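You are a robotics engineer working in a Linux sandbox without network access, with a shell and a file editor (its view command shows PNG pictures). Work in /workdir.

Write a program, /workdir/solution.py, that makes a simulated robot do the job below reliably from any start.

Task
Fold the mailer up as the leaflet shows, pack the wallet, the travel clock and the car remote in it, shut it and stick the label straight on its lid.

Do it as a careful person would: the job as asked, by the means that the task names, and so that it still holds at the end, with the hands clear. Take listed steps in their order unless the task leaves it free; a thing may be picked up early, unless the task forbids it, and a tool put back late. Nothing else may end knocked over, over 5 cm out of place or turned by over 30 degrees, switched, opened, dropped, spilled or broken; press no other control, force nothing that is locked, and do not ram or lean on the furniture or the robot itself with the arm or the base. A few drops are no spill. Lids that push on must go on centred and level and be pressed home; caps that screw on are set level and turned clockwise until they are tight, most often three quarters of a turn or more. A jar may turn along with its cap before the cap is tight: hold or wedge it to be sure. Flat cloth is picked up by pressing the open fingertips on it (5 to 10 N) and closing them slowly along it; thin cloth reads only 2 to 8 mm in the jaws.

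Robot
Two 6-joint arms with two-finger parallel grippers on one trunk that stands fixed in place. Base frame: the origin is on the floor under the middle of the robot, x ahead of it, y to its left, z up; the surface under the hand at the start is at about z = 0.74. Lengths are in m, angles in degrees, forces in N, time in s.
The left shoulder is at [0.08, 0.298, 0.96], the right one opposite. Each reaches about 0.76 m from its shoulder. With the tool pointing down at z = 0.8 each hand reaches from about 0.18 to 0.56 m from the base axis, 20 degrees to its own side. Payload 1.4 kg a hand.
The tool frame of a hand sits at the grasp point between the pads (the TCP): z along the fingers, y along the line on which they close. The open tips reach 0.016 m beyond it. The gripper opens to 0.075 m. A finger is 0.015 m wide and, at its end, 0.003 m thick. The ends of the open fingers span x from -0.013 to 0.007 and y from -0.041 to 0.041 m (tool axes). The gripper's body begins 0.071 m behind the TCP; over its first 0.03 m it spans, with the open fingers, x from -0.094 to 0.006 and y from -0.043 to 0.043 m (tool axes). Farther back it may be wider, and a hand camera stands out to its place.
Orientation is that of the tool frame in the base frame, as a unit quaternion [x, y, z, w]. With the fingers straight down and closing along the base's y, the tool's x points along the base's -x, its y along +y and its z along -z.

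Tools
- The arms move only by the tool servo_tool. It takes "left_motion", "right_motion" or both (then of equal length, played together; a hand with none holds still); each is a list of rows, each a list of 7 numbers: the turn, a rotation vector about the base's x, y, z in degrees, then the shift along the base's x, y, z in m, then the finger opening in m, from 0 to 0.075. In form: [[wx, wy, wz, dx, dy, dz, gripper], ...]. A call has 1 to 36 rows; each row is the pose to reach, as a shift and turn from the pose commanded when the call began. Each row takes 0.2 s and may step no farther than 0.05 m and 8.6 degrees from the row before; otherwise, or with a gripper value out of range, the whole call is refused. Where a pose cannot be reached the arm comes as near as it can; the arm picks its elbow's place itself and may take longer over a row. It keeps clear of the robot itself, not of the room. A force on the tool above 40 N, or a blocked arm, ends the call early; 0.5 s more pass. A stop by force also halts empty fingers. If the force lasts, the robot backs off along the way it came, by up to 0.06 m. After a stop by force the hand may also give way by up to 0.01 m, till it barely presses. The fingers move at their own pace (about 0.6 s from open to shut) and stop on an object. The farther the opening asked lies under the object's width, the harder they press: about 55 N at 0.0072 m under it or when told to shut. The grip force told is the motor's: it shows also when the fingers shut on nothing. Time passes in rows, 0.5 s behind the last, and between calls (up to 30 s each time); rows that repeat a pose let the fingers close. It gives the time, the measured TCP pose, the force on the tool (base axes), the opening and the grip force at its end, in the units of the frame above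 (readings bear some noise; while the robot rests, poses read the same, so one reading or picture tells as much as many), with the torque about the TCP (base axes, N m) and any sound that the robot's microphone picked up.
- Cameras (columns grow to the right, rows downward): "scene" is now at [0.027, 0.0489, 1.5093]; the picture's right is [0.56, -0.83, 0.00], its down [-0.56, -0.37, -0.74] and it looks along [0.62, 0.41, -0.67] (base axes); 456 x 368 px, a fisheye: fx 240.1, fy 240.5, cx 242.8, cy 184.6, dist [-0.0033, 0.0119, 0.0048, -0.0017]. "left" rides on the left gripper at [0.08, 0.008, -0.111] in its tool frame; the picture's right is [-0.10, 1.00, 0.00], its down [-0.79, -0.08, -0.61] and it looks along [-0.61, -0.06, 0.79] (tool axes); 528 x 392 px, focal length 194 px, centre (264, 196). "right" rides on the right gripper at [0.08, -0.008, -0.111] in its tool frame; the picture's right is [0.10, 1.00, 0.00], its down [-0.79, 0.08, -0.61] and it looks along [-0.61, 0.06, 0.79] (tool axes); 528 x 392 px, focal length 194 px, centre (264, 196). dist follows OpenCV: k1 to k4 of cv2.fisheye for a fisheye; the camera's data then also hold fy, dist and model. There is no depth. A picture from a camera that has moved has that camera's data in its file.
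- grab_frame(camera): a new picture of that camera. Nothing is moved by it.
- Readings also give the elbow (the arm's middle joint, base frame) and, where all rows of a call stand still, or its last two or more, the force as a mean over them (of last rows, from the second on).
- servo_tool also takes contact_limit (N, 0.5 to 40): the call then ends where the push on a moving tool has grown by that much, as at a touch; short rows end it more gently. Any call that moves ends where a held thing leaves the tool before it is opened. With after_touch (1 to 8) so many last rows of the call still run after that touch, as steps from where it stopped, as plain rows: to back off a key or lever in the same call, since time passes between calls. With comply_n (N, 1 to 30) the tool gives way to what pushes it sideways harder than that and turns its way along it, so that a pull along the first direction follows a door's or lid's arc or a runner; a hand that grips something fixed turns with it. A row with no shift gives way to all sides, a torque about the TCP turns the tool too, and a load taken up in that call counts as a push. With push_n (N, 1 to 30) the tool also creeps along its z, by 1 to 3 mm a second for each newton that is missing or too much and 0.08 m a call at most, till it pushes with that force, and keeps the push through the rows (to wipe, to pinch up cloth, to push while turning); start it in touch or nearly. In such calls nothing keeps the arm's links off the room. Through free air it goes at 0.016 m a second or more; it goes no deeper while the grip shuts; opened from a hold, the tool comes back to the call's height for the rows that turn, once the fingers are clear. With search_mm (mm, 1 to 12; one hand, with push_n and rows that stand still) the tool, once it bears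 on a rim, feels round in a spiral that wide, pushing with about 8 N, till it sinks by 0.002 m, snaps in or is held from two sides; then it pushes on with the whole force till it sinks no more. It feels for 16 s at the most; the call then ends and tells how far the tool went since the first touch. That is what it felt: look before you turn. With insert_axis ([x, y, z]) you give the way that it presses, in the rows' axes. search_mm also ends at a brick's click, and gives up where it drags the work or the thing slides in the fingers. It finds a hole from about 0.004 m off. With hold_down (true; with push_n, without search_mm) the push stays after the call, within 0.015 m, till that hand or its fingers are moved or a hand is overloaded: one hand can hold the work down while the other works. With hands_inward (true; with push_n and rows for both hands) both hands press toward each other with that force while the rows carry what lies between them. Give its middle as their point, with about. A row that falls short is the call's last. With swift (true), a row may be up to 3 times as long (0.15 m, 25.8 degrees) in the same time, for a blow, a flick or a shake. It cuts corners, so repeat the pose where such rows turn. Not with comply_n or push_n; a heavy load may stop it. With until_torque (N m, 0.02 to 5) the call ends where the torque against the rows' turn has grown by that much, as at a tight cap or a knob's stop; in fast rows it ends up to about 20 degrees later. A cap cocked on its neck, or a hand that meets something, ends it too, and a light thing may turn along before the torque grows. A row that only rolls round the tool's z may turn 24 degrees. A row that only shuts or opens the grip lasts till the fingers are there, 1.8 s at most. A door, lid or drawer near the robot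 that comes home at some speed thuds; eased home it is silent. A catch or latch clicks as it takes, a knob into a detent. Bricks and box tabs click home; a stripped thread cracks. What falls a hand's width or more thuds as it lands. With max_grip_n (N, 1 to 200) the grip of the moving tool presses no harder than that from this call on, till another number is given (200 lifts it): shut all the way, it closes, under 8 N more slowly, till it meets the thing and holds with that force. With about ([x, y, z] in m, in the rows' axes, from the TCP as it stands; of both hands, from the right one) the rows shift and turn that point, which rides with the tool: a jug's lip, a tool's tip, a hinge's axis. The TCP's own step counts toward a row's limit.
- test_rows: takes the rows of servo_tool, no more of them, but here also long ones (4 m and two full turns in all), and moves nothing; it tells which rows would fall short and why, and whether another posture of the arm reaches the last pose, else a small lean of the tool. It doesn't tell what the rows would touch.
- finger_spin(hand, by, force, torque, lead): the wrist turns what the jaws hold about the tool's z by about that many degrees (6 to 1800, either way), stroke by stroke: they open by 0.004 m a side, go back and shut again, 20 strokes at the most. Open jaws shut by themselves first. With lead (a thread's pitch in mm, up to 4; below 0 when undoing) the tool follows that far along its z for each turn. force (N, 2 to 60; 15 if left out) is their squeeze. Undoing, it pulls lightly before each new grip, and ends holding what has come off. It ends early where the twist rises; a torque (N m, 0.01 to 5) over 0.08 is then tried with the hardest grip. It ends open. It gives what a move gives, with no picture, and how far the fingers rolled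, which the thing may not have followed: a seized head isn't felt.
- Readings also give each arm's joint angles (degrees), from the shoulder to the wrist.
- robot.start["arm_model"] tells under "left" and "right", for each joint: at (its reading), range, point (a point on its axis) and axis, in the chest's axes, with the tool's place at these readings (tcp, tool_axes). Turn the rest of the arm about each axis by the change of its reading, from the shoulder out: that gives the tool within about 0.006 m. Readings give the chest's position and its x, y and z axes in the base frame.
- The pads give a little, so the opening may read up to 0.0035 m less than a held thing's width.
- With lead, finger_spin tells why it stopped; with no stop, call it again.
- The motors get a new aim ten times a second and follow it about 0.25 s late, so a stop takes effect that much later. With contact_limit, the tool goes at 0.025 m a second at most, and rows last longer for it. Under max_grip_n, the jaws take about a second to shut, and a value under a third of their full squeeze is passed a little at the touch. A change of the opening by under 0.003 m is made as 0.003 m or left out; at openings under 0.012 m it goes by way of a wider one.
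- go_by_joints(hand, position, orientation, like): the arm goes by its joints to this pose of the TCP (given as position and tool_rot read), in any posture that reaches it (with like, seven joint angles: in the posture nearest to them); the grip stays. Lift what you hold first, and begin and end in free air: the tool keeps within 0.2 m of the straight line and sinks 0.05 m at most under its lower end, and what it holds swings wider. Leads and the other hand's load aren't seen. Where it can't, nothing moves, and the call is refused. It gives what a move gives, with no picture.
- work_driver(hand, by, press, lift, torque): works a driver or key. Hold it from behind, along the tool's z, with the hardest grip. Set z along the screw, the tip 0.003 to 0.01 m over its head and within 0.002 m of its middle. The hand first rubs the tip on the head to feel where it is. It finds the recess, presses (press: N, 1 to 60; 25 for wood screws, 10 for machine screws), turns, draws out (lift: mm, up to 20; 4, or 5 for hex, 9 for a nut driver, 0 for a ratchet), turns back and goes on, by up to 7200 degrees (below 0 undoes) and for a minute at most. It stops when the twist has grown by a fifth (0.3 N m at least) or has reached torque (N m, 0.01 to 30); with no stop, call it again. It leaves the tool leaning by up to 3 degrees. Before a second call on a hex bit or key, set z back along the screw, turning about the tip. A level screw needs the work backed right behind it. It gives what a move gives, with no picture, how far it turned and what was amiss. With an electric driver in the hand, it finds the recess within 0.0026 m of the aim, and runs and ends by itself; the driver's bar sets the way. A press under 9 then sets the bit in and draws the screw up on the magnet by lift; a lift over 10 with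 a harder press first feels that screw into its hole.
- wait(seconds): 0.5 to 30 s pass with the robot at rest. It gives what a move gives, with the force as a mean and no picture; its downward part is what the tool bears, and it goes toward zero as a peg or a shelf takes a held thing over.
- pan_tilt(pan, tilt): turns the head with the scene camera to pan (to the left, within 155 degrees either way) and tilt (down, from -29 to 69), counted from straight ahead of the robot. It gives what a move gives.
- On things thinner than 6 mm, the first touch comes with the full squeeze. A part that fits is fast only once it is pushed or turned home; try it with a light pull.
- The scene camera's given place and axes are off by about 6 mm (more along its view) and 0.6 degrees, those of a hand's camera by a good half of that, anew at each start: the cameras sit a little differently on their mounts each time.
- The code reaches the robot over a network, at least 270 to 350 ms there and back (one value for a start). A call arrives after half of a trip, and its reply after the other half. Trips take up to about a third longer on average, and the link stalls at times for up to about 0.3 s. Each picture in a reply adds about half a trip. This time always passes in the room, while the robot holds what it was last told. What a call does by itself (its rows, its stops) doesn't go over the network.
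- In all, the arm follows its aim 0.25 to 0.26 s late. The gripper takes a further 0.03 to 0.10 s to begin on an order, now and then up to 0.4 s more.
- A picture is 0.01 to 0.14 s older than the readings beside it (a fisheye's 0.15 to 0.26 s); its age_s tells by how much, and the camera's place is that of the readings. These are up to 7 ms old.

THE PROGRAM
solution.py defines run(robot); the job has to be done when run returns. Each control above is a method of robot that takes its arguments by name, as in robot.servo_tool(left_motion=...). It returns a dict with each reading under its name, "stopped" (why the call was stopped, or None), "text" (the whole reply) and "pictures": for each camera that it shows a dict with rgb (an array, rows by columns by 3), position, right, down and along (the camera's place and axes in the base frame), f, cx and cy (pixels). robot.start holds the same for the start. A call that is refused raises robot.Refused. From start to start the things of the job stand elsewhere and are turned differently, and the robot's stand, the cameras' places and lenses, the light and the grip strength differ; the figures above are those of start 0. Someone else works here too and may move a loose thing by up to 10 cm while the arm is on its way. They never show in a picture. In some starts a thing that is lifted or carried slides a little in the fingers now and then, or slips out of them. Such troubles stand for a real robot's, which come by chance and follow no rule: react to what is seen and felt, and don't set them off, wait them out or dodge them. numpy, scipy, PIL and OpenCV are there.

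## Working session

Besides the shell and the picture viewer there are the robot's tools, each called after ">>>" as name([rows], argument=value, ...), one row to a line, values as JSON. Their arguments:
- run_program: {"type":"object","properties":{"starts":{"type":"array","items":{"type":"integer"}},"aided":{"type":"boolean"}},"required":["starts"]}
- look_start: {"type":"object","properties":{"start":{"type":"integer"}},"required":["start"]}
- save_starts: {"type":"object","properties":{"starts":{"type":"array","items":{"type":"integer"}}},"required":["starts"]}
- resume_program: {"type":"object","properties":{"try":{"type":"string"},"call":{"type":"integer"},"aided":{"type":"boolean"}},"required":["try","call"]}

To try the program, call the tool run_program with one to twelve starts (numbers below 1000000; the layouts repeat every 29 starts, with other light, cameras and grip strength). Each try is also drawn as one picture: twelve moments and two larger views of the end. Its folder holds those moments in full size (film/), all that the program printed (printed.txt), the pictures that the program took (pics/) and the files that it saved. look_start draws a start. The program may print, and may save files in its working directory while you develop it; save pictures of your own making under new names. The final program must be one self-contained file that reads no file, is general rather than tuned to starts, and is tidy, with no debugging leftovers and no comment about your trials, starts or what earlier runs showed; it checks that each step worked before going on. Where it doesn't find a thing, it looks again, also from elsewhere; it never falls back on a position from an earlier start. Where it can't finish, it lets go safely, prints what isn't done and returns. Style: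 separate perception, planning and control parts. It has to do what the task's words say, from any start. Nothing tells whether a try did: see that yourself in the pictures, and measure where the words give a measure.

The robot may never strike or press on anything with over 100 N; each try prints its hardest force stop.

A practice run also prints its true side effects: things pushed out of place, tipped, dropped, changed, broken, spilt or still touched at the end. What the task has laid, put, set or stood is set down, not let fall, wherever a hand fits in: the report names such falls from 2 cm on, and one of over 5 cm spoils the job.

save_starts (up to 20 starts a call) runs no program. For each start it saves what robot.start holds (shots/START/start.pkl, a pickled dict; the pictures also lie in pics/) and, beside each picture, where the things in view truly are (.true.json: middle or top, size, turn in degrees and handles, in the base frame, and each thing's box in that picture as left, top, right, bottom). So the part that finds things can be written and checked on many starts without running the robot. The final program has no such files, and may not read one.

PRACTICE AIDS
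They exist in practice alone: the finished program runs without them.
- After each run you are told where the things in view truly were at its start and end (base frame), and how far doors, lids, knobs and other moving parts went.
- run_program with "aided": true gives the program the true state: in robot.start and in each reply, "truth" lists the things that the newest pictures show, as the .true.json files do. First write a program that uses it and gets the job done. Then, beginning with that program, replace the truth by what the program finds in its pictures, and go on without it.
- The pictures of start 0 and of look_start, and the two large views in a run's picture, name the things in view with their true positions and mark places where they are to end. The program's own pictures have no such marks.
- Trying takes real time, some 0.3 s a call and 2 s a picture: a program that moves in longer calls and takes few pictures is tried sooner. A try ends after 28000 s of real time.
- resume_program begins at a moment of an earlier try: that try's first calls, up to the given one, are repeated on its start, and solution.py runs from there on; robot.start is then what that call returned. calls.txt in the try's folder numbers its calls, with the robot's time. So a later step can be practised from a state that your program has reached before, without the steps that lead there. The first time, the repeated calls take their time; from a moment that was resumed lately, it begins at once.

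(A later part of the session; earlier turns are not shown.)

```bash
cd /workdir; cat runs/106_start11/dev.txt | cut -c1-220 | head -150
```

```text
209   568 == 6 build the right side
217   589 look [] [381.  57. -82.] moved [ 1.  2. -0.] true ri=51 fr=89 li=5 ba=80 | est li=53 | err [-1.1 -0.2  0.3]  sh 0.80 0.1s 
222   608    trim [-8.] > [-1.7] F 2.7>0.5 ri=51 rt=3 rfe=158 fr=89 ba=80 > ri=51 rt=3 rfe=147 fr=89 ba=80
228   619 look ['right front ear'] [381.  57. -82.] moved [ 1.  0. -0.] true ri=51 rfe=86 fr=89 li=5 ba=80 | est li=51 | err [ 0.3 -1.8  0.3]  sh 0.82 0.1s 
233   628 look [] [381.  57. -82.] moved [-0.  2. -0.] true ri=51 li=53 rfe=86 | est fr=85 ba=79 li=6 | err [ 0.7 -0.7 -0. ]  sh 0.88 0.1s 
238   638 look [] [380.  57. -82.] moved [-2.  1.  0.] true ri=51 rt=3 rfe=86 li=7 ba=92 | est fr=85 li=52 | err [ 0.  -1.5  0.2]  sh 0.81 0.1s 
243   656    trim [-8.1] > [-1.3] F 2.8>0.3 rbe=159 rt=3 rfe=86 fr=85 li=8 ba=91 > rbe=148 rt=3 rfe=86 fr=85 li=8 ba=91
249   667 look ['right back ear'] [380.  57. -82.] moved [-0.  1. -0.] true ri=51 rbe=87 rt=3 rfe=85 li=8 ba=91 | est fr=85 li=52 | err [ 0.3 -1.2  0.2]  sh 0.82 0.1s 
256   689 look ['right outer'] [377.  56. -82.] moved [-3.  0. -0.] true ri=52 rbe=87 rt=4 rfe=85 li=9 ba=88 ro=15 | est fr=85 li=52 | err [-0.2 -1.5 -0. ] rfe=-5 sh 0.80 0.1s 
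263   711 look ['right outer'] [377.  56. -82.] moved [0. 2. 0.] true ri=51 rbe=87 rt=4 li=9 ba=88 ro=14 | est fr=86 li=51 rfe=84 | err [ 0.5 -2.   0.3]  sh 0.80 0.1s 
270   732 look ['right outer'] [378.  56. -82.] moved [ 1.  2. -0.] true ri=51 rbe=87 rt=4 li=9 ba=88 ro=14 | est fr=85 li=52 rfe=83 | err [-0.4 -1.6  0.5]  sh 0.81 0.1s 
277   754 look ['right outer'] [378.  56. -82.] moved [ 0.  2. -1.] true ri=51 rbe=87 rt=4 li=10 ba=88 ro=14 | est fr=86 li=51 rfe=81 | err [ 0.2 -2.1  0.7]  sh 0.81 0.1s 
277   754    INTERRUPTED the right outer panel does not stay folded
277   754 > back_off
282   762 look ['right outer', 'right inner'] [377.  57. -80.] moved [-1.  3.  1.] true ri=51 li=53 rbe=87 rt=4 rfe=85 ro=14 | est fr=85 ba=80 li=7 | err [-0.2 -0.6 -0.4]  sh 0.87 0.2s 
287   771 look [] [375.  57. -80.] moved [-2.  1.  0.] true ri=51 rbe=87 rt=4 rfe=85 li=7 ba=91 ro=14 | est fr=85 li=51 | err [ 0.3 -2.   0.1] rfe=-5 sh 0.82 0.1s 
294   792 look ['right outer'] [376.  57. -80.] moved [ 1.  2. -0.] true ri=51 rbe=87 rt=4 li=8 ba=90 ro=14 | est fr=85 li=50 rfe=84 | err [ 0.4 -2.6  0.7]  sh 0.80 0.2s 
301   814 look ['right outer'] [376.  57. -79.] moved [-0.  3.  0.] true ri=51 rbe=87 rt=4 li=8 ba=90 ro=14 | est fr=85 li=50 rfe=83 | err [ 0.8 -2.5 -0.2]  sh 0.83 0.1s 
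308   835 look ['right outer'] [377.  57. -79.] moved [0. 3. 0.] true ri=51 rbe=87 rt=4 li=8 ba=90 ro=14 | est fr=85 li=50 rfe=82 | err [-0.1 -2.1  0. ]  sh 0.81 0.1s 
315   857 look ['right outer'] [377.  57. -79.] moved [ 0.  2. -0.] true ri=51 rbe=87 rt=4 li=8 ba=90 ro=14 | est fr=85 li=50 rfe=81 | err [-0.1 -2.   0.1]  sh 0.82 0.1s 
315   857    INTERRUPTED the right outer panel does not stay folded
315   857 > back_off
320   864 look ['right outer', 'right inner'] [376.  57. -78.] moved [-1.  2.  1.] true ri=51 li=53 rbe=87 rt=4 rfe=85 ro=14 | est fr=85 ba=80 li=8 | err [ 0.1 -0.9 -0.4] rfe=-4 sh 0.81 0.2s 
325   874 look [] [374.  57. -78.] moved [-2.  1.  0.] true ri=51 rbe=87 rt=4 rfe=85 li=8 ba=90 ro=14 | est fr=85 li=51 | err [ 0.4 -1.8  0. ]  sh 0.84 0.1s 
332   895 look ['right outer'] [375.  57. -78.] moved [ 1.  2. -0.] true ri=51 rbe=87 rt=4 li=8 ba=90 ro=14 | est fr=85 li=50 rfe=83 | err [ 0.3 -1.9  0.4]  sh 0.81 0.1s 
339   917 look ['right outer'] [375.  57. -77.] moved [-0.  2.  1.] true ri=51 rbe=87 rt=4 li=8 ba=90 ro=14 | est fr=85 li=50 rfe=82 | err [ 0.8 -2.2 -0.3]  sh 0.83 0.1s 
346   938 look ['right outer'] [375.  58. -77.] moved [-1.  3.  0.] true ri=51 rbe=87 rt=4 li=8 ba=89 ro=14 | est fr=85 li=50 rfe=81 | err [ 1.2 -4.1 -0.2] rbe=5 sh 0.82 0.2s 
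353   960 look ['right outer'] [376.  58. -77.] moved [ 1. -0.  0.] true ri=51 rbe=87 rt=4 li=8 ba=89 ro=14 | est fr=85 li=50 rfe=80 | err [-0.3 -2.4 -0.1]  sh 0.82 0.1s 
353   960    INTERRUPTED the right outer panel does not stay folded
353   960 > back_off
358   968 look ['right outer', 'right inner'] [375.  58. -77.] moved [-1.  2.  0.] true ri=51 li=53 rbe=87 rt=4 rfe=85 ro=14 | est fr=85 ba=80 li=7 | err [-0.  -1.3  0.5] rfe=-5 sh 0.88 0.2s 
358   968 FAIL build the right side: Trouble('the right side does not latch') 
358   968 > back_off
361   968 end ri=51 li=53 rbe=87 rfe=85 ro=14
363   980 END FAIL build the right side: Trouble('the right side does not latch')
```

```bash
cd /workdir; cat src/5_job.py
```

```text
# ======================================================================================================================
# The job
# ======================================================================================================================

class Worker:
    """What all steps share: doing manoeuvres on the mailer, looking at it and trying again."""

    def __init__(self, robot):
        self.world = World()
        self.rig = Rig(robot, self.world)
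        self.hands, self.poses, self.folds = self.rig.hands, self.world.poses, self.world.folds
        self.eyes = Eyes(self.rig, self.world)
        self.planner = Planner(self.world, self.hands)
        self.holds = {}                     # for each hand that holds the mailer, the mailer's pose as that hand has it

    def go_on(self, plans, **options):
        plans = {side: placed(aims, side, self.holds.get(side, self.poses['mailer'])) for side, aims in plans.items()}
        if len(plans) == 1:
            self.rig.follow(*plans.popitem(), **options)
        else:
            self.rig.move(plans)

    def do(self, plans):
        for side, aims in plans.items():
            self.rig.travel(side, aims[0].for_side(side).placed(self.poses['mailer']))
        self.go_on({side: aims[1:] for side, aims in plans.items()})

    def hold(self, plans):
        self.do(plans)
        self.holds.update({side: self.poses['mailer'] for side in plans})

    def release(self, plans):
        self.go_on({side: aims[-2::-1] for side, aims in plans.items()})
        for side in plans:
            del self.holds[side]

    def let_go(self, side, hold, folds):
        """Ends a hold, after which some folds are expected to spring to other angles, and looks."""
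        if side in self.holds:
            self.release({side: hold})
            self.folds.update(folds)
            self.look()

    def slide(self, holds, stage):
        """The hands that hold the mailer at these waypoints take it to its place for a stage."""
        if not self.planner.is_placed(stage):
            start = self.poses['mailer']
            route = poses_between(start, start + pose_change(start, self.planner.places[stage]))
            self.rig.move({side: [aim.for_side(side).placed(pose) for pose in route] for side, aim in holds.items()})
            self.poses['mailer'] = route[-1]
            self.holds.update({side: route[-1] for side in holds})

    def go_to(self, side, aim):
        if np.linalg.norm(self.hands[side].aim.tool[1] - aim.tool[1]) > 25:
            self.rig.travel(side, aim)

    def park(self):
        for side in SIDES:
            self.go_to(side, parked(side))

    def look(self, scans=None):
        """Measures the mailer with all cameras, if need be again with the free hands out of the way."""
        for where in (self.planner.watch_point, parked, self.planner.watch_point):
            for side in SIDES:
                if side not in self.holds:
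                    self.go_to(side, where(side))
            if self.eyes.track_mailer(self.eyes.pictures('scene', *SIDES), scans or {}):
                return
        raise Trouble('the mailer is not to be made out')

    def back_off(self):
        for side, hand in self.hands.items():
            middles, radii = hand.spheres()
            if hand.adrift or len(hand.load) or min(clearance(middles, radii, self.world.obstacles()), (middles[:, 2] - radii).min()) < 10:
                self.rig.withdraw(side)
        self.holds.clear()

    def attempt(self, step, *arguments):
        """Does a step, and gets the hands free if it is interrupted. Tells whether it ran through."""
        try:
            step(*arguments)
            return True
        except Trouble as trouble:
            print(f'Interrupted: {trouble}.')
            self.back_off()
            return False

    def until(self, done, step, check, failure, tries=4):
        """Repeats a step, which is told how often it has been tried, and a check, till it has worked."""
        for count in range(tries):
            if done():
                return
            self.attempt(step, count)
            check()
        if not done():
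            raise Trouble(failure)

    def crease(self, name, least, step, scan, tries=4):
        """Repeats a step till a fold stands at an angle at least."""
        def check():
            self.world.loose.add(name)
            self.look({name: scan})

        self.until(lambda: self.folds[name] >= least, step, check, f'the {name} panel does not stay folded', tries)


class Preparer(Worker):
    """Finding the things, making room and bringing the blank to where it is folded."""

    HEAD_POSES = ((0, 60), (25, 52), (-25, 52))

    def survey(self):
        self.park()
        self.rig.turn_head(*self.HEAD_POSES[0])
        picture, = self.eyes.pictures('scene')
        self.world.table = find_table(picture)
        self.world.leaflet = find_leaflet(picture, self.world)
        self.poses['mailer'] = self.look_round('mailer', self.eyes.find_blank, picture)
        self.poses['feeder'] = self.poses['label'] = self.look_round('label', self.eyes.find_feeder, picture)
        for name in ITEM_SIZES:
            self.locate(name, picture)

    def look_round(self, name, find, picture):
        """What a finder makes of the picture, or else of new ones with the hands parked and the head turned."""
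        found = find(picture)
        if found is None:
            self.park()
            for head in self.HEAD_POSES:
                self.rig.turn_head(*head)
                if (found := find(*self.eyes.pictures('scene'))) is not None:
                    break
            self.rig.turn_head(*self.HEAD_POSES[0])
        if found is None:
            raise Trouble(f'the {name} is not to be seen')
        return found

    def locate(self, name, picture=None):
        picture = picture or self.eyes.pictures('scene')[0]
        self.poses[name] = self.look_round(name, lambda view: self.eyes.find_item(name, view), picture)

    def calibrate(self):
        """Measures the errors of the arms and the cameras from views of the flat blank."""
        self.eyes.calibration.placings.append(self.poses['mailer'])
        self.eyes.calibrate('scene')
        for side in SIDES:
            seen = 0
            for view in itertools.chain(self.planner.calibration_views(side), self.planner.calibration_views(side, 14)):
                if not self.attempt(self.rig.travel, side, view):
                    continue
                self.eyes.notice_shift()
                seen += self.eyes.calibrate(side)
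                if seen == 8:
                    break
            if seen < 5:
                raise Trouble(f'the {NAME[side]} hand does not see the blank')
            self.go_to(side, parked(side))
        self.eyes.calibrate('scene')
        picture, = self.eyes.pictures('scene')
        self.poses['feeder'] = self.poses['label'] = self.look_round('label', self.eyes.find_feeder, picture)

    def pick_up(self, name, leads):
        """Takes up an item, if some grasp has room, and gives that grasp."""
        for _ in range(5):
            self.locate(name)
            choices = self.planner.grasps(name, self.poses[name], leads, self.world.obstacles(but=(name,)))
            if not choices:
                return None
            side, lead, turn = choices[0]
            hand, planned = self.hands[side], self.poses[name]
            self.go_to(-side, parked(-side))
            self.rig.travel(side, take_up(grasp(name, lead).placed(planned + [0, 0, turn]))[0])
            if not self.eyes.close_up(name, side) or np.linalg.norm(pose_change(planned, self.poses[name]) * [1, 1, 2]) > 35:
                self.go_to(side, parked(side))
                continue
            *close, lift = take_up(grasp(name, lead).placed(self.poses[name] + [0, 0, turn]))
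            self.rig.move({side: close})
            if is_gripped(name, hand.width):
                hand.load = load_of(name, lead)
                self.rig.move({side: [lift]})
                return side, lead, turn
            self.rig.withdraw(side)
        raise Trouble(f'the {name} cannot be taken up')

    def carry(self, name, side, aims):
        """Takes the item in a hand to the first waypoint, and sets it down by the others."""
        hand = self.hands[side]
        self.rig.travel(side, aims[0], but=(name,), pace=25)
        if not is_gripped(name, hand.width):
            raise Trouble(f'the {name} has slipped out of the jaws')
        hand.load = NOTHING
        self.rig.move({side: aims[1:]})

    def put_aside(self, name, space):
        """Moves an item to where it is out of the way and can be taken up for packing."""
        for _ in range(4):
            if choice := self.pick_up(name, ANY_LEAD):
                break
            side, aims, end = self.planner.raking(name)
            self.rig.travel(side, aims[0])
            self.rig.move({side: aims[1:]})
            self.poses[name] = end
            self.go_to(side, parked(side))
        else:
            raise Trouble(f'the {name} is out of reach')
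        side, lead, turn = choice
        pose = self.planner.resting_place(name, side, lead, turn, space)
        pose = self.poses[name] + [0, 0, turn] if pose is None else pose
        self.carry(name, side, put_down(grasp(name, lead).placed(pose), ITEM_SIZES[name][0]))
        self.poses[name] = pose
        self.go_to(side, parked(side))

    def clear_the_way(self, stages, route=()):
        """Puts aside the items that lie in the way of some stages and of the blank's route."""
        space = self.planner.work_space(stages, route)
        for name in sorted(ITEM_SIZES, key=lambda name: -abs(self.poses[name][1])):
            self.until(lambda: clearance(*space, self.world.shape(name)) > 14, lambda _: self.put_aside(name, space),
                       lambda: self.locate(name), f'the {name} lies in the way')

    def place_blank(self):
        def stroke(_):
            route = self.planner.blank_route()
            self.clear_the_way(list(self.planner.stages), route)
            plans, end = self.planner.drag_stroke(route)
            for side, aims in plans.items():
                self.rig.travel(side, aims[0])
            self.rig.move({side: aims[1:] for side, aims in plans.items()})
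            self.poses['mailer'] = end

        self.planner.plan_places()
        self.until(lambda: self.planner.is_placed('prise'), stroke, self.look, 'the blank does not get to its place', 12)
        self.clear_the_way(list(self.planner.stages))


class Job(Preparer):
    """The steps of the leaflet."""

    def raise_inner_walls(self):
        """They are the handles by which the blank is held."""
        def prise(side, attempt):
            hold = {-side: hold_far_outer_wall(16 + 2 * attempt)}
            self.hold(hold)
            self.do({side: prise_inner_wall(8 + 1.2 * attempt)})
            self.release(hold)

        self.look()
        for side in SIDES:
            self.crease(part(side, 'inner'), 30, lambda attempt: prise(side, attempt), range(0, 75, 4), 5)

    def take_inner_walls(self, stage):
        """Both hands hold the blank by the upright inner walls, at its place for a stage."""
        self.go_on({side: [on_inner_wall(90, press=2)] for side in self.holds})
        self.hold({side: hold_inner_wall(self.folds[part(side, 'inner')]) for side in SIDES if side not in self.holds})
        self.slide({side: on_inner_wall(90, press=1) for side in SIDES}, stage)

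    def anchor_blank(self):
        """The right hand alone goes on holding the blank down, which would otherwise rock back on its lid."""
        self.go_on({RIGHT: [on_inner_wall(ANCHORED, press=2), on_inner_wall(ANCHORED, press=12, dwell=1)]})
        self.release({LEFT: hold_inner_wall(50)})
        self.folds['right inner'] = ANCHORED

    def break_long_creases(self):
        def tilt(wall):
            lead = TILTS[wall][1]
            self.take_inner_walls(wall)
            for side in SIDES:
                self.go_on({side: regrip_inner_wall(0, lead)})
            self.go_on({side: tilt_base(wall) for side in SIDES})
            for side in SIDES:
                self.go_on({side: regrip_inner_wall(lead, 0)})
            self.anchor_blank()

        def move(_):
            self.take_inner_walls('walls')
            self.anchor_blank()

        for wall in TILTS:
            self.crease(wall, 20, lambda _: tilt(wall), range(0, 60, 4))
        self.until(lambda: self.planner.is_placed('walls'), move, self.look, 'the blank does not get to its place')

    def raise_long_walls(self):
        def push(wall, count):
            if RIGHT not in self.holds:
                self.hold({RIGHT: hold_inner_wall(self.folds['right inner'], ANCHORED, 12)})
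                self.look()
            self.do({LEFT: {'front': push_front_wall, 'back': push_back_wall}[wall](self.folds[wall], 149 + 2 * count)})

        self.world.loose.add('lid')
        for wall in ('back', 'front'):
            self.crease(wall, 77, partial(push, wall), range(20, 104, 4))
        self.let_go(RIGHT, hold_inner_wall(50, ANCHORED, 12), {'right inner': 52})

    def hold_front(self, side, stage):
        """A hand holds the box by its front wall, at its place for a stage."""
        if side not in self.holds:
            hold = hold_front_wall(self.folds['front'])
            self.hold({side: hold[:-1]})
            self.slide({side: hold_front_wall(90, 1)[-1]}, stage)
            self.go_on({side: hold[-1:]})
            self.folds['front'] = 90
            self.look()

    def under_tuck(self, side, aims):
        """A hand does a manoeuvre while the other holds the box down by the tuck flap."""
        self.hold({-side: hold_tuck(self.folds['back'], self.folds['lid'])})
        self.do({side: aims})
        self.release({-side: hold_tuck()})

    def build_side(self, side):
        """Folds the ears in, rolls the side wall over them and presses it till its tabs click into the base."""
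        outer, top, inner = (part(side, name) for name in ('outer', 'top', 'inner'))

        def front_ear(count):
            self.hold_front(-side, NAME[side])
            self.do({side: fold_front_ear(143 + 3 * count)})

        def held(manoeuvre):
            if -side not in self.holds:
                self.hold({-side: hold_tuck(self.folds['back'], self.folds['lid'], 9, 10)})
                self.folds.update({'back': 89, 'lid': 9})
                self.look()
            self.do({side: manoeuvre})

        def roll(count):
            self.crease(outer, 22, lambda _: held(hoist_side(self.folds[inner])), range(0, 70, 4))
            held(roll_side() + seat_palm())
            self.folds.update({outer: 55, top: 40, inner: 75})
            for press, squeeze in ((29, 6), (32, 8), (35, 11), (36, 7)):
                for aims in press_roll(press):
                    if self.rig.clicks == clicks:
                        self.go_on({side: aims}, max_grip_n=squeeze)
            self.go_on({side: leave_roll()})

        def check():
            if self.rig.clicks == clicks:
                self.look({outer: range(20, 94, 4), inner: range(40, 110, 4)})

        self.crease(part(side, 'front ear'), 60, front_ear, range(0, 104, 6))
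        self.let_go(-side, hold_front_wall(90), {'front': 84})
        self.crease(part(side, 'back ear'), 60, lambda count: held(fold_back_ear(148 + 3 * count)), range(0, 104, 6))
        clicks = self.rig.clicks
        self.until(lambda: self.rig.clicks > clicks, roll, check, f'the {NAME[side]} side does not latch', 3)
        self.world.loose -= {name for name in PANELS if name.startswith(NAME[side])}
        self.folds.update({name: 90 for name in (outer, top, inner, part(side, 'front ear'), part(side, 'back ear'))})
        self.let_go(-side, hold_tuck(87, 6, 9), {'back': 87, 'lid': 6})

    def place_box(self, stage):
        def move(_):
            self.hold_front(LEFT, stage)
            self.release({LEFT: hold_front_wall(90)})

        self.until(lambda: self.planner.is_placed(stage), move, self.look, 'the box does not get to its place')

    def pack(self, name):
        def put_in(_):
            self.place_box('pack')
            choice = self.pick_up(name, PACKING[name][2])
            if not choice:
                self.put_aside(name, self.planner.work_space(['pack'], ()))
                return
            side, lead, _ = choice
            self.carry(name, side, [aim.placed(self.poses['mailer']) for aim in put_in_box(name, lead)])
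            del self.poses[name]

        self.until(lambda: name not in self.poses, put_in, self.look, f'the {name} does not get into the box', 6)

    def fold_wings(self):
        self.place_box('shut')
        for side in SIDES:
            self.crease(part(side, 'wing'), 76, lambda n: self.under_tuck(side, fold_wing(160 + 3 * n)), range(0, 110, 4))

    def shut_lid(self):
        def close(_):
            wing = {LEFT: hold_wing(self.folds['left wing'])}
            self.hold({RIGHT: hold_tuck(self.folds['back'], self.folds['lid'])})
            self.hold(wing)
            self.go_on({RIGHT: crease_tuck() + fold_tuck()})
            del self.holds[RIGHT]
            self.rig.trim(RIGHT, frame(self.poses['mailer'])[0].T[1:])
            self.go_on({RIGHT: [clasp_lid(0, wider, wider / 14).but(dwell=1) for wider in (36, 28, 20, 15, 10, 5, 0)]})
            self.release(wing)
            self.go_on({RIGHT: lower_lid()})
            self.rig.trim(RIGHT, np.eye(3)[2:])
            self.go_on({RIGHT: press_lid_home()})
            self.folds.update({'lid': 90, 'tuck': 90, **both('wing', 90)})

        self.crease('lid', 86, close, range(0, 94, 3), 1)

    def stick_label(self):
        peel = [aim.placed(self.poses['label']) for aim in peel_label()]
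        self.rig.travel(RIGHT, peel[0])
        self.eyes.close_up('label', RIGHT)
        self.rig.move({RIGHT: [aim.placed(self.poses['label']) for aim in peel_label()]})
        del self.poses['label']
        self.hands[RIGHT].load = np.array([[0, 0, 40, 42.]])
        self.do({RIGHT: lay_label()})
        self.hands[RIGHT].load = NOTHING
        press = dab(10 - LABEL_SPOT, 22, 8)
        self.hold({LEFT: press})
        self.go_on({RIGHT: leave_label()})
        self.release({LEFT: press})
        self.go_to(RIGHT, parked(RIGHT))
        for x, y in itertools.product((-20, 20), (22, 0, -22)):
            self.go_on({LEFT: dab(x - LABEL_SPOT, y, 10) + dab(x - LABEL_SPOT, y, 0)[-2::-1]})
        self.look()

    def steps(self):
        return [('find the things', self.survey), ('measure the arms', self.calibrate), ('lay the blank straight', self.place_blank),
                ('raise the inner walls', self.raise_inner_walls), ('break the long creases', self.break_long_creases),
                ('raise the long walls', self.raise_long_walls),
                *((f'build the {NAME[side]} side', partial(self.build_side, side)) for side in SIDES),
                *((f'pack the {name}', partial(self.pack, name)) for name in PACKING),
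                ('fold the wings', self.fold_wings), ('shut the lid', self.shut_lid), ('stick the label on', self.stick_label)]


def run(robot):
    job = Job(robot)
    steps = job.steps()
    try:
        while steps:
            steps[0][1]()
            del steps[0]
    except (Trouble, robot.Refused) as trouble:
        print(f'Giving up: {trouble}. Not done: {", ".join(title for title, _ in steps)}.')
    try:
        job.back_off()
        job.park()
    except (Trouble, robot.Refused) as trouble:
        print(f'The hands are not parked: {trouble}.')
```

View /workdir/runs/106_start11/film.png

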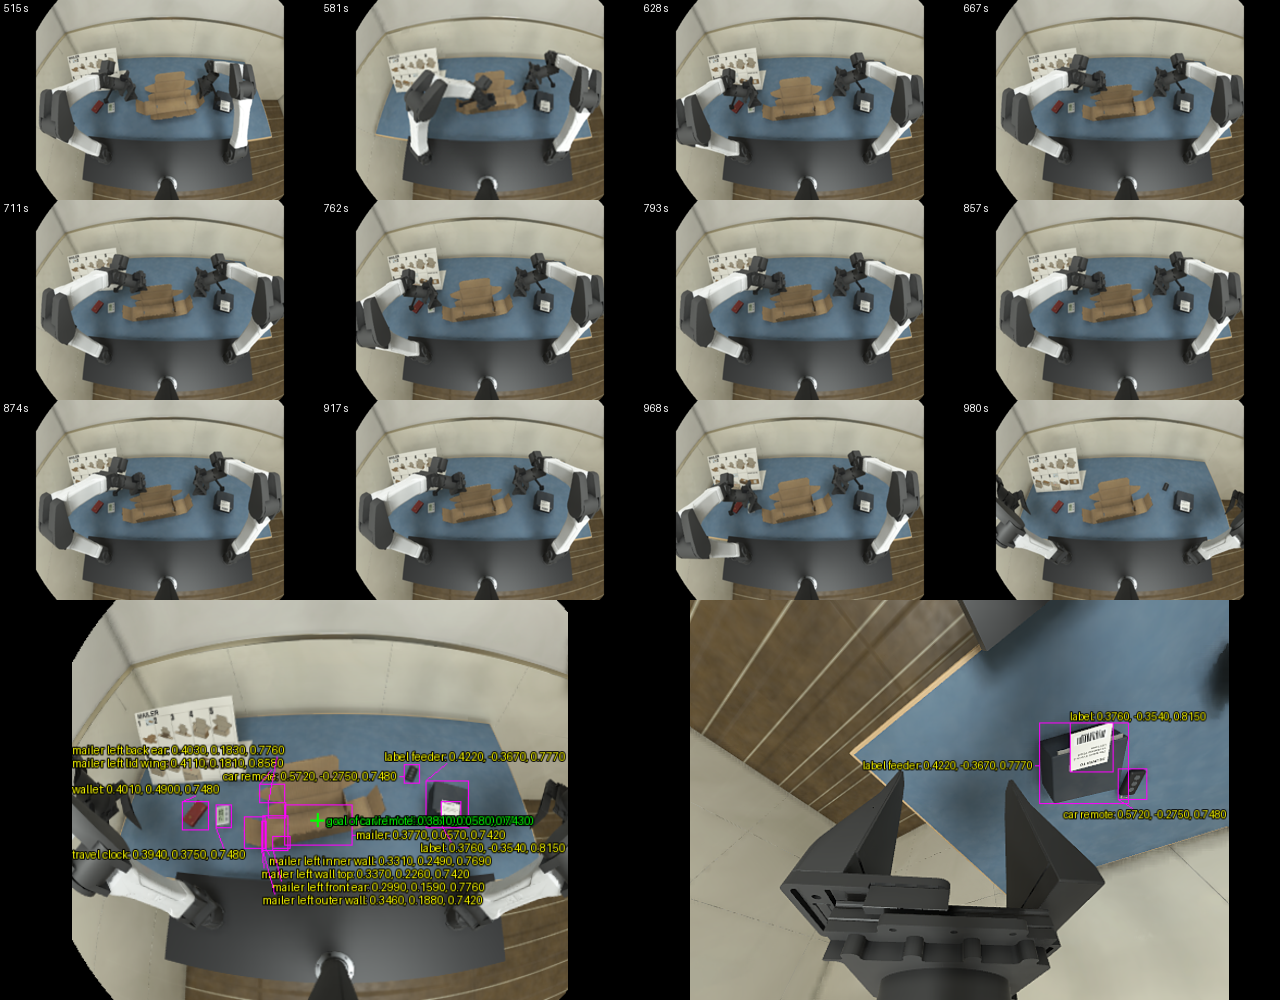

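```bash
cd /workdir; cat src/3_planning.py | sed -n 1,420p
```

```text
# ======================================================================================================================
# Planning
# ======================================================================================================================

def stance(forward, lean=0, yaw=0, heading=0):
    """Tool axes. With all angles 0 the fingers point down and close along x, and the camera is toward -y. The tool is
    turned by yaw, leant to +x, its tips are swung to +y, and the whole is turned by heading."""
    return rot(Z, heading) @ rot(X, forward) @ rot(Y, lean) @ rot(Z, yaw + 90) @ np.diag([-1., 1, -1])


class Aim:
    """A waypoint of a hand: where a point of the tool is to be, the tool's axes, the opening and the force to exert.

    The tool's point lies between the tips, or on the inner face of finger 1 or -1, edge toward the camera and depth
    behind the tips. The way to it is made at pace mm a row, and it is held for dwell rows. Where a waypoint has a
    stay, the force is corrected till the point is really there, and kept up for so many seconds.
    """

    def __init__(self, point, axes, grip=0, force=(0, 0, 0), finger=0, edge=0, depth=0, torque=(0, 0, 0), pace=10, dwell=0):
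        self.point, self.axes, self.grip = np.array(point, float), axes, grip
        self.force, self.torque = np.array(force, float), np.array(torque, float)
        self.at = np.array([edge, finger * grip / 2, 16 - depth], float)
        self.pace, self.dwell, self.stay = pace, dwell, 0

    def but(self, **changes):
        changed = copy.copy(self)
        changed.__dict__.update(changes)
        return changed

    def shifted(self, shift, **changes):
        return self.but(point=self.point + shift, **changes)

    def for_side(self, side):
        """The same waypoint for the right hand, and its mirror image for the left."""
        mirror, swap = np.array([side, 1, 1]), np.array([1, side, 1])
        return self.but(point=mirror * self.point, axes=mirror[:, None] * self.axes * swap, at=swap * self.at,
                        force=mirror * self.force, torque=side * mirror * self.torque)

    def moved(self, R, t):
        return self.but(point=apply(R, self.point) + t, axes=R @ self.axes, force=apply(R, self.force),
                        torque=apply(R, self.torque))

    def placed(self, pose):
        return self.moved(*frame(pose))

    def drawn_back(self, distance, **changes):
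        return self.shifted(-distance * self.axes[..., 2], **changes)

    @property
    def tool(self):
        return self.axes, self.point - apply(self.axes, self.at)


def placed(aims, side, pose):
    return [aim.for_side(side).placed(pose) for aim in aims]


def pose_change(start, end):
    change = np.array(end, float) - start
    change[..., 2] = wrap(change[..., 2])
    return change


def poses_between(start, end):
    return np.linspace(start, end, 2 + int(np.linalg.norm((end - start) * POSE_WEIGHTS) / 20))[1:]


def parked(side):
    return Aim((200, -500 * side, 265), stance(0, 0, -40 * side, -90), 75, dwell=2)


def sweep(make, start, stop, step=5, pace=10, dwell=0):
    """The waypoints that a function makes for evenly spaced values."""
    values = np.linspace(start, stop, int(np.ceil(abs(stop - start) / step)) + 1)
    return [make(value).but(pace=pace, dwell=dwell * (value == stop)) for value in values]


def overfold(make, start, peak, pace, stay=2):
    """The waypoints that push a fold to a peak past its place, as it springs back, and give its crease time to set."""
    *way, last = sweep(make, start, peak, pace=pace, dwell=3)
    return [*way, last.but(stay=stay)]


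# ---- Room and routes -------------------------------------------------------------------------------------------------

def clearance(middles, radii, shape):
    """How far sets of spheres keep from a shape."""
    return np.min([(solid.distance((middles - t) @ R) - radii).min(-1) for solid, R, t in shape], axis=0)


def room_for(arm, aim, obstacles):
    """The room (mm) that waypoints leave to the obstacles and to the ends of the arm's joints."""
    q = arm.solve(*aim.tool)
    pushed = q + arm.GIVE * arm.torques(arm.links(q), aim.point, aim.force, aim.torque)
    spheres = arm.spheres(q, aim.grip)
    return np.min([3 * arm.slack(q), 3 * arm.slack(pushed), clearance(*spheres, obstacles), arm.own_room(*spheres)], axis=0)


def find_route(start, goal, samples, room, weights, margin):
    """The shortest way over sample points on which room() keeps a margin, or what it has near the two ends."""
    ends = np.array([start, goal], float)
    allowed = np.minimum(room(ends) - 2, margin)

    def free(points):
        return room(points) >= np.minimum(margin, (allowed + 0.12 * cdist(points * weights, ends * weights)).min(1))

    def passable(a, b):
        return free(np.linspace(a, b, 3 + int(np.linalg.norm((b - a) * weights) / 12))).all()

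    if passable(*ends):
        return ends
    nodes = np.vstack([ends, samples[free(samples)]])
    lengths = cdist(nodes * weights, nodes * weights) + 40
    checked = set()
    for _ in range(400):
        _, previous = dijkstra(lengths, indices=1, return_predecessors=True)
        if previous[0] < 0:
            break
        route = [0]
        while route[-1] != 1:
            route.append(previous[route[-1]])
        for a, b in zip(route, route[1:]):
            if (a, b) not in checked and not passable(nodes[a], nodes[b]):
                lengths[a, b] = lengths[b, a] = np.inf
                break
            checked.add((a, b))
        else:
            return nodes[route]
    return None


def arm_route(hand, goal, grip, obstacles, other):
    """Joint angles by way of which a hand gets to a goal, clear of the obstacles, the table and the other arm."""
    other_middles, other_radii = other.spheres()

    def room(q):
        middles, radii = hand.arm.spheres(q, grip, hand.load)
        apart = cdist(middles.reshape(-1, 3), other_middles).reshape(*middles.shape[:2], -1) - other_radii
        return np.min([clearance(middles, radii, obstacles), (middles[..., 2] - radii).min(1), 8 * hand.arm.slack(q),
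                       (apart.min(2) - radii).min(1), hand.arm.own_room(middles, radii)], axis=0)

    random = np.random.default_rng(0)
    for margin, scatter in ((22, 14), (14, 22), (8, 10), (3, 18)):
        share = np.clip(random.uniform(-0.3, 1.3, (400, 1)), 0, 1)
        samples = hand.q + share * (goal - hand.q) + random.normal(0, scatter, (400, 6)) * random.uniform(0.3, 1.3, (400, 1))
        route = find_route(hand.q, goal, samples, room, np.array([7, 7, 6, 3.5, 3.5, 1.5]), margin)
        if route is not None:
            return route
    raise Trouble('a hand finds no free way')


# ---- Manoeuvres ------------------------------------------------------------------------------------------------------
# Each is a list of waypoints in the mailer's frame, written for the right hand. It begins in free air. A hold ends
# holding and is left by running it backward; the others end in free air.

def drag(side, points):
    """In the world's frame: a fingertip presses on the blank and goes through points, and on for what it loses."""
    ways = unit(np.diff(points, axis=0, prepend=points[:1]))
    aims = [Aim(point + [0, 0, BOARD], stance(ramp(x, [230, 450, 620], [-10, 10, 40]), 18 * side, side * ramp(x, [230, 330], [50, 0]), -90),
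                force=3.5 * way - [0, 0, 5], pace=12) for point, x, way in zip(points, points[:, 0], ways)]
    down, up = aims[0].but(force=np.zeros(3)), aims[-1].shifted(6 * ways[-1], force=np.zeros(3))
    return [down.shifted((0, 0, 40)), down, *aims, aims[-1].shifted(8 * ways[-1], dwell=2), up.but(force=aims[0].force), up,
            up.shifted((0, 0, 40))]


def hold_far_outer_wall(press=16):
    def down(z):
        return Aim((-142, 10, z), stance(10, 35), edge=5)

    return [down(50), down(3), down(3).but(force=np.array([-3., 0, -press]), dwell=1)]


def prise_inner_wall(push=8):
    """A fingertip bears on the cut edge of the flat inner wall and takes it up by friction."""
    def edge(x, z, inward=0, down=0, **timing):
        return Aim((x, -22, z), stance(10, 10), 25, (-inward, 0, -down), finger=-1, edge=5, **timing)

    def arc(angle, radius=70.2, effort=1):
        c, s = cs(angle)
        along, across = effort * ramp(angle, [30, 70], [push, 4]), effort * min(1.7, 0.16 * angle)
        return Aim((176 + radius * c, -22, 0.5 + radius * s), stance(10, 10 + 0.1 * angle), 25,
                   (-along * c - across * s, 0, across * c - along * s), finger=-1, edge=5)

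    return [edge(256, 60), edge(256, 10), edge(256, 1), edge(256, 1, 0, 1.5, dwell=1), edge(249, 0, 2, 1.5, pace=3),
            edge(246, 0, 4, 3, pace=3, dwell=1), edge(246, 0, push, 3, dwell=4),
            *sweep(arc, 4, 40, 4, pace=4), *sweep(arc, 45, 100, pace=6, dwell=3),
            arc(100, effort=0), arc(100, 95, 0), Aim((215, -22, 115), stance(10, 10), 25, pace=15)]


def on_inner_wall(angle, forward=0, grip=0, radius=48, press=0, tilt=0, shift=(0, 0, 0), **timing):
    """The jaws round the inner wall, with the base tilted about its front (tilt > 0) or back hinge."""
    c, s = cs(angle)
    hinge, T = np.array([0, -49 if tilt > 0 else 49, 1.5]), rot(X, tilt)
    point = T @ ([175 + radius * c, 0, 2 + radius * s] - hinge) + hinge + shift
    return Aim(point, T @ rot(Y, 90 - angle) @ stance(forward), grip, (0, 0, -press), depth=16, **timing)


def hold_inner_wall(angle, upright=90, press=2):
    steep = min(angle + 14, upright - 2)
    return [on_inner_wall(steep, grip=50, radius=110), on_inner_wall(steep, grip=50, dwell=2), on_inner_wall(steep, dwell=4),
            *sweep(lambda a: on_inner_wall(a, press=2), steep + 2, upright), on_inner_wall(upright, press=press, dwell=1)]


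ANCHORED = 72                                                 # the inner wall's angle as it holds the blank down
TILTS = {'front': (80, -18, 1.0), 'back': (-75, 55, 1.2)}     # the tilt, the hands' lead and the slide per degree


def regrip_inner_wall(before, after):
    return [on_inner_wall(90, before, dwell=1), on_inner_wall(90, before, 12, dwell=2),
            on_inner_wall(90, after, 12, dwell=2), on_inner_wall(90, after, dwell=3)]


def tilt_base(wall):
    """Both hands tip the base over a long wall's hinge, which breaks that crease."""
    peak, lead, slide = TILTS[wall]

    def at(tilt, press):
        return on_inner_wall(90, lead, press=press, tilt=tilt, shift=(0, slide * tilt, 0))

    return [at(0, 0), *sweep(lambda t: at(t, 5), peak / 16, peak, dwell=3), *sweep(lambda t: at(t, 2), peak * 15 / 16, 0)]


def push_front_wall(angle, peak, x=-50):
    """The shut fingertips push the front wall over from behind."""
    def at(a, effort=1, off=0):
        c, s = cs(a)
        force = effort * ramp(a, [40, 80, 145], [0.5, 3, 3.5])
        if a < 90:
            return Aim((x, -52 - 72 * c - 1.5 * s - off, 72 * s - 13.5), stance(18, 15, 90), force=(0, force, 0))
        return Aim((x, -49 - 57 * c - 4.5 * s, 1.5 + 57 * s - 3 * c), stance(18, 15, 90), force=(0, force * s, force * c))

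    first = at(angle, 0, 15)
    return [first.shifted((0, 0, 85 - first.point[2])), first, at(angle, 0), *overfold(at, angle + 5, peak, 6, 6),
            *sweep(lambda a: at(a, 0), peak - 5, 70, 10), Aim((x, -90, 130), stance(18, 15, 90), pace=20)]


def push_back_wall(angle, peak):
    """One finger, reaching in from the side behind the lid, pushes lid and back wall over."""
    def at(a, effort=1, x=62, off=0):
        c, s = cs(a)
        normal = np.array([0, -s, c])
        along = stance(ramp(a, [35, 90, 130, 155], [40, 0, 5, -8]), ramp(a, [35, 90, 145], [55, 55, 35]))[:, 2]
        closing = np.array([0, -cs(min(a, 135))[1], cs(min(a, 135))[0]])
        closing = unit(closing - along * (along @ closing))
        gap = 1.5 + off + (83 - x) * max(0, -along @ normal) / abs(along[0])
        return Aim(np.array([x, 49 + 192 * c, 1.5 + 192 * s]) - gap * normal, np.stack([np.cross(closing, along), closing, along], 1),
                   50, effort * ramp(a, [35, 80, 145], [0.3, 1.2, 1.3]) * normal, finger=-1)

    return [at(angle, 0, 125, 16), at(angle, 0, off=16), at(angle, 0), *overfold(at, angle + 5, peak, 12, 10),
            *sweep(lambda a: at(a, 0), peak - 5, 80, pace=15), at(80, 0, off=20), at(80, 0, 170, 20).but(pace=20)]


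def hold_front_wall(angle, press=16):
    def at(a, grip, up=0, down=0, **timing):
        c, s = cs(a)
        return Aim((38 + up / 2, -49 - (32 + up) * c, 1.5 + (32 + up) * s), rot(X, 90 - a) @ stance(0, 28, 90), grip,
                   (0, 0, -down), **timing)

    return [at(angle, 30, 110, pace=20), at(angle, 30, dwell=3), at(angle, 0, dwell=3), at(90, 0, down=min(press, 4)),
            at(90, 0, down=press, dwell=1)]


def shut_tips():
    depth = np.arange(0, 50, 1.5)
    front, back = np.interp(depth, [0, 56], [-7, -52]), np.interp(depth, [0, 76], [6, 10])
    thickness = np.interp(depth, [0, 20, 40, 55], [3, 7, 12, 18])
    return np.concatenate([np.stack([x, k * thickness, -depth], 1) for x in (front, back, (front + back) / 2) for k in (1, -1)])


def behind_panel(name, folds, spot, axes, force=0., off=0., inward=0.):
    """The shut fingers just touching a panel's outer face near a spot of the flat blank."""
    R, t = panel_frames(folds)[name]
    skin = shut_tips() @ axes.T @ R
    outline = np.float32(PANELS[name].solid.outline)
    over = np.array([cv2.pointPolygonTest(outline, tuple(map(float, p)), False) > 0 for p in skin[:, :2] + spot])
    over[0] = True
    return Aim(R @ [*spot, -skin[over, 2].max() - off] + t, axes, force=force * R[:, 2] - inward * R[:, 0])


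def fold_front_ear(peak):
    """The shut fingers push the ear round from behind, while the other hand holds its wall."""
    def at(a, effort=1, up=38, off=0):
        axes = stance(*(ramp(a, [0, 60, 150], ys) for ys in ([28, 32, 25], [30, 30, 52], [-45, -45, -25])))
        return behind_panel('right front ear', {'front': 90, 'right front ear': a}, (132, -49 - up), axes,
                            effort * ramp(a, [0, 15, 150], [0, 1.8, 2.8]), off)

    return [at(0, up=100, off=15), at(0, off=12), *overfold(at, 5, peak, 5), *sweep(lambda a: at(a, 0), peak - 8, 70, 10),
            at(70, 0, up=100, off=10)]


def fold_back_ear(peak):
    """The same under the lid's wing."""
    def at(a, effort=1, off=0):
        heading, lean, yaw = (ramp(a, [0, 60, 150], ys) for ys in ([5, -62, -73], [50, 50, 37], [14, 15, 0]))
        return behind_panel('right back ear', {'back': 90, 'right back ear': a}, (128, 94), stance(0, lean, yaw, heading),
                            effort * ramp(a, [0, 15, 150], [0, 2, 2.8]), off)

    back = sweep(lambda a: at(a, 0), peak - 8, 70, 10)
    return [at(0, off=14).drawn_back(50), at(0, off=14).but(dwell=1), *overfold(at, 5, peak, 5), *back, back[-1].drawn_back(80)]


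def hoist_side(inner):
    """The jaws take the inner wall and draw the outer wall up by it, which breaks the outer wall's crease."""
    def at(outer, fold, grip=0, push=0, radius=48, **timing):
        (c, s), (c2, s2) = cs(outer), cs(outer + fold)
        return Aim((98 + 77 * c + radius * c2, 0, 2 + 77 * s + radius * s2), rot(Y, 90 - outer - fold) @ stance(35), grip,
                   (-push * c, 0, -push * s), depth=16, **timing)

    return [at(0, inner, 30, radius=110), at(0, inner, 30, dwell=2), at(0, inner, dwell=3),
            *sweep(lambda a: at(0, a), inner + 3, 80), *sweep(lambda a: at(a, 80), 5, 20),
            *sweep(lambda a: at(a, 100 - a, push=3), 25, 70, dwell=3),
            *sweep(lambda a: at(a, ramp(a, [35, 65], [50, 35])), 65, 35), at(35, 50, 30, dwell=3), at(35, 50, 30, radius=110, pace=20)]


def on_roll(z, grip, press=0, **timing):
    """The palm on the rolled-over side, a finger each side of it."""
    return Aim((96, -32, z), stance(44), grip, (0, 0, -press), edge=8, depth=76, **timing)


def roll_side():
    """The open jaws catch outer and inner wall as a V, stand it up and close it."""
    def fork(x, z, lean, grip=75, force=(0, 0, 0), y=5, **timing):
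        return Aim((x, y, z), rot(Y, lean) @ stance(36), grip, force, finger=1, **timing)

    def vee(outer, fold, height, push):
        up, inward = cs(outer), cs(outer + 90)
        top = [98, 1.5] + 72 * up + 6 * cs(outer + ramp(fold, [105, 170], [12, 55]))
        inner_tip = top + 48 * cs(outer + fold) + 2 * cs(outer + fold - 90)
        across = [98, 1.5] + height * up - 1.5 * inward - inner_tip
        return fork(*inner_tip, -bearing(*across), np.hypot(*across), (push * inward[0], 0, push * inward[1]),
                    ramp(fold, [105, 170], [5, 10]))

    return [fork(200, 150, 30, 20), fork(197, 90, 30, 20, pace=20, dwell=2), fork(170, 94, 40, 45, pace=6),
            fork(134, 97, 50, force=(-1, 0, 0), pace=6), fork(112, 83, 50, force=(-1, 0, -1), pace=6, dwell=2),
            vee(45, 105, 66, 1).but(pace=6, dwell=4),
            *sweep(lambda a: vee(a, ramp(a, [45, 65], [105, 98]), ramp(a, [45, 70], [66, 55]), 2), 50, 90, pace=5, dwell=2),
            *sweep(lambda f: vee(90, f, ramp(f, [100, 165], [55, 29]), 1), 105, 165, pace=4, dwell=3), on_roll(88, 16, dwell=3)]


def seat_palm():
    return [on_roll(84, 22), on_roll(76, 22, pace=5), on_roll(75, 22, 10, pace=5, dwell=2)]


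def press_roll(press):
    """A light squeeze keeps the tabs over their slots while the palm presses them in; then the jaws let it slide."""
    return [on_roll(73, 0, 12, dwell=7), on_roll(73, 0, press, dwell=12)], [on_roll(73, 14, press, dwell=12)]


def leave_roll():
    return [on_roll(73, 26, 12, dwell=1), on_roll(78, 26, dwell=1), on_roll(90, 26), on_roll(170, 26, pace=20).shifted((0, -28, 0))]


def on_tuck(grip, press=0, up=0, angle=0, **timing):
    c, s = cs(angle)
    return Aim((45 + up, 49 - (32 + up) * s, 167.5 + (32 + up) * c), rot(X, angle) @ stance(0, 50, 90), grip, (0, 0, -press), **timing)


def hold_tuck(wall=90, lid=0, bend=0, press=8):
    """The jaws take the tuck flap where it is, stand the back wall upright, with a bend in the lid, and press down."""
    def at(aim, *angles):
        (R0, t0), (R, t) = (panel_frames({'back': a, 'lid': b})['lid'] for a, b in ((90, 0), angles))
        return aim.moved(R @ R0.T, t - R @ R0.T @ t0).but(force=aim.force)

    return [*(at(aim, wall, lid) for aim in (on_tuck(30, up=50, pace=20), on_tuck(30, dwell=3), on_tuck(0, dwell=3))),
            at(on_tuck(0, 3), 90, bend), at(on_tuck(0, press, dwell=1), 90, bend)]


def fold_wing(peak):
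    def at(a, effort=1, out=48, up=55, off=0):
        marks = [0, 40, 100, 160]
        axes = stance(0, ramp(a, marks, [42, 48, 52, 65]), 30, ramp(a, marks, [-22, -25, -30, -50]))
        wing = part(RIGHT, 'wing')
        return behind_panel(wing, {'back': 90, wing: a}, (87 + out, 120 + up), axes, effort * ramp(a, [0, 15, 160], [0, 3.5, 3]), off)

    return [Aim((210, 70, 170), stance(0, 45, 30, -25)), at(0, 0, 90, off=20).but(pace=20), at(0, 0, off=12).but(pace=20),
            *overfold(at, 5, peak, 6), *sweep(lambda a: at(a, 0), peak - 10, 80, 10), at(80, 0, off=20),
            at(80, 0, up=120, off=70)]


def hold_wing(angle):
    c, s = cs(angle)
    axes = rot(Z, 90 - angle) @ stance(55)
    at = Aim((87 + 42 * c, 49 - 42 * s, 124.5), axes, dwell=3)
    return [at.drawn_back(90, grip=25, dwell=0, pace=20), at.but(grip=25), at, at.but(force=np.array([0., 0, -2]), dwell=1)]


def crease_tuck():
    """From the hold on the tuck flap, bends it forward and lets go."""
    return [*sweep(lambda a: on_tuck(0, 6, angle=a), 0, 70, pace=8, dwell=2), *sweep(lambda a: on_tuck(0, angle=a), 65, 45, pace=8),
            on_tuck(30, angle=45, dwell=2), on_tuck(30, up=55, angle=45, pace=20), on_tuck(75, up=55, angle=20, pace=20)]


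def lid_points(lid, tuck, on_flap, on_lid):
    """(y, z) of two points on the outer faces of the tuck flap and of the lid, so far from the crease between them."""
    crease = np.array([49, 72.5]) + 95 * cs(lid + 90)
    return crease + on_flap * cs(lid + tuck + 90) + 1.5 * cs(lid + tuck), crease - on_lid * cs(lid + 90) + 1.5 * cs(lid)


def across_lid(point, forward, grip, force, finger=1, lean=25):
    return Aim((0, *point), rot(X, forward) @ stance(0, lean, 90), grip, (0, *force), finger=finger, edge=5, pace=8)


def push_tuck(angle, effort=1., off=0, radius=42):
    """The front finger on the tuck flap, the other behind the lid."""
    c, s = cs(angle)
    point = lid_points(0, angle, radius, 0)[0] + [ramp(angle, [50, 90], [2, 0]), 0] + off * cs(angle)
    force = effort * ramp(angle, [38, 70], [1, 5.5])
    return across_lid(point, ramp(angle, [60, 115], [0, -8]), 75, (-0.8 * force * c, -force * s), lean=ramp(angle, [35, 100], [52, 48]))


def fold_tuck():
    return [push_tuck(15, 0, 20, 85).but(pace=20), push_tuck(38, 0, 15).but(pace=20, dwell=2), *sweep(push_tuck, 40, 140, pace=8, dwell=3),
            *sweep(lambda a: push_tuck(a, 0), 130, 80, 10, pace=8), push_tuck(80, 0, 8, 34).but(dwell=2),
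            *sweep(lambda a: push_tuck(a, ramp(a, [80, 120], [0, 0.5]), radius=34), 80, 115, pace=8, dwell=2)]


def clasp_lid(lid, wider=0, push=0):
    """The jaws round the V of lid and tuck flap."""
```

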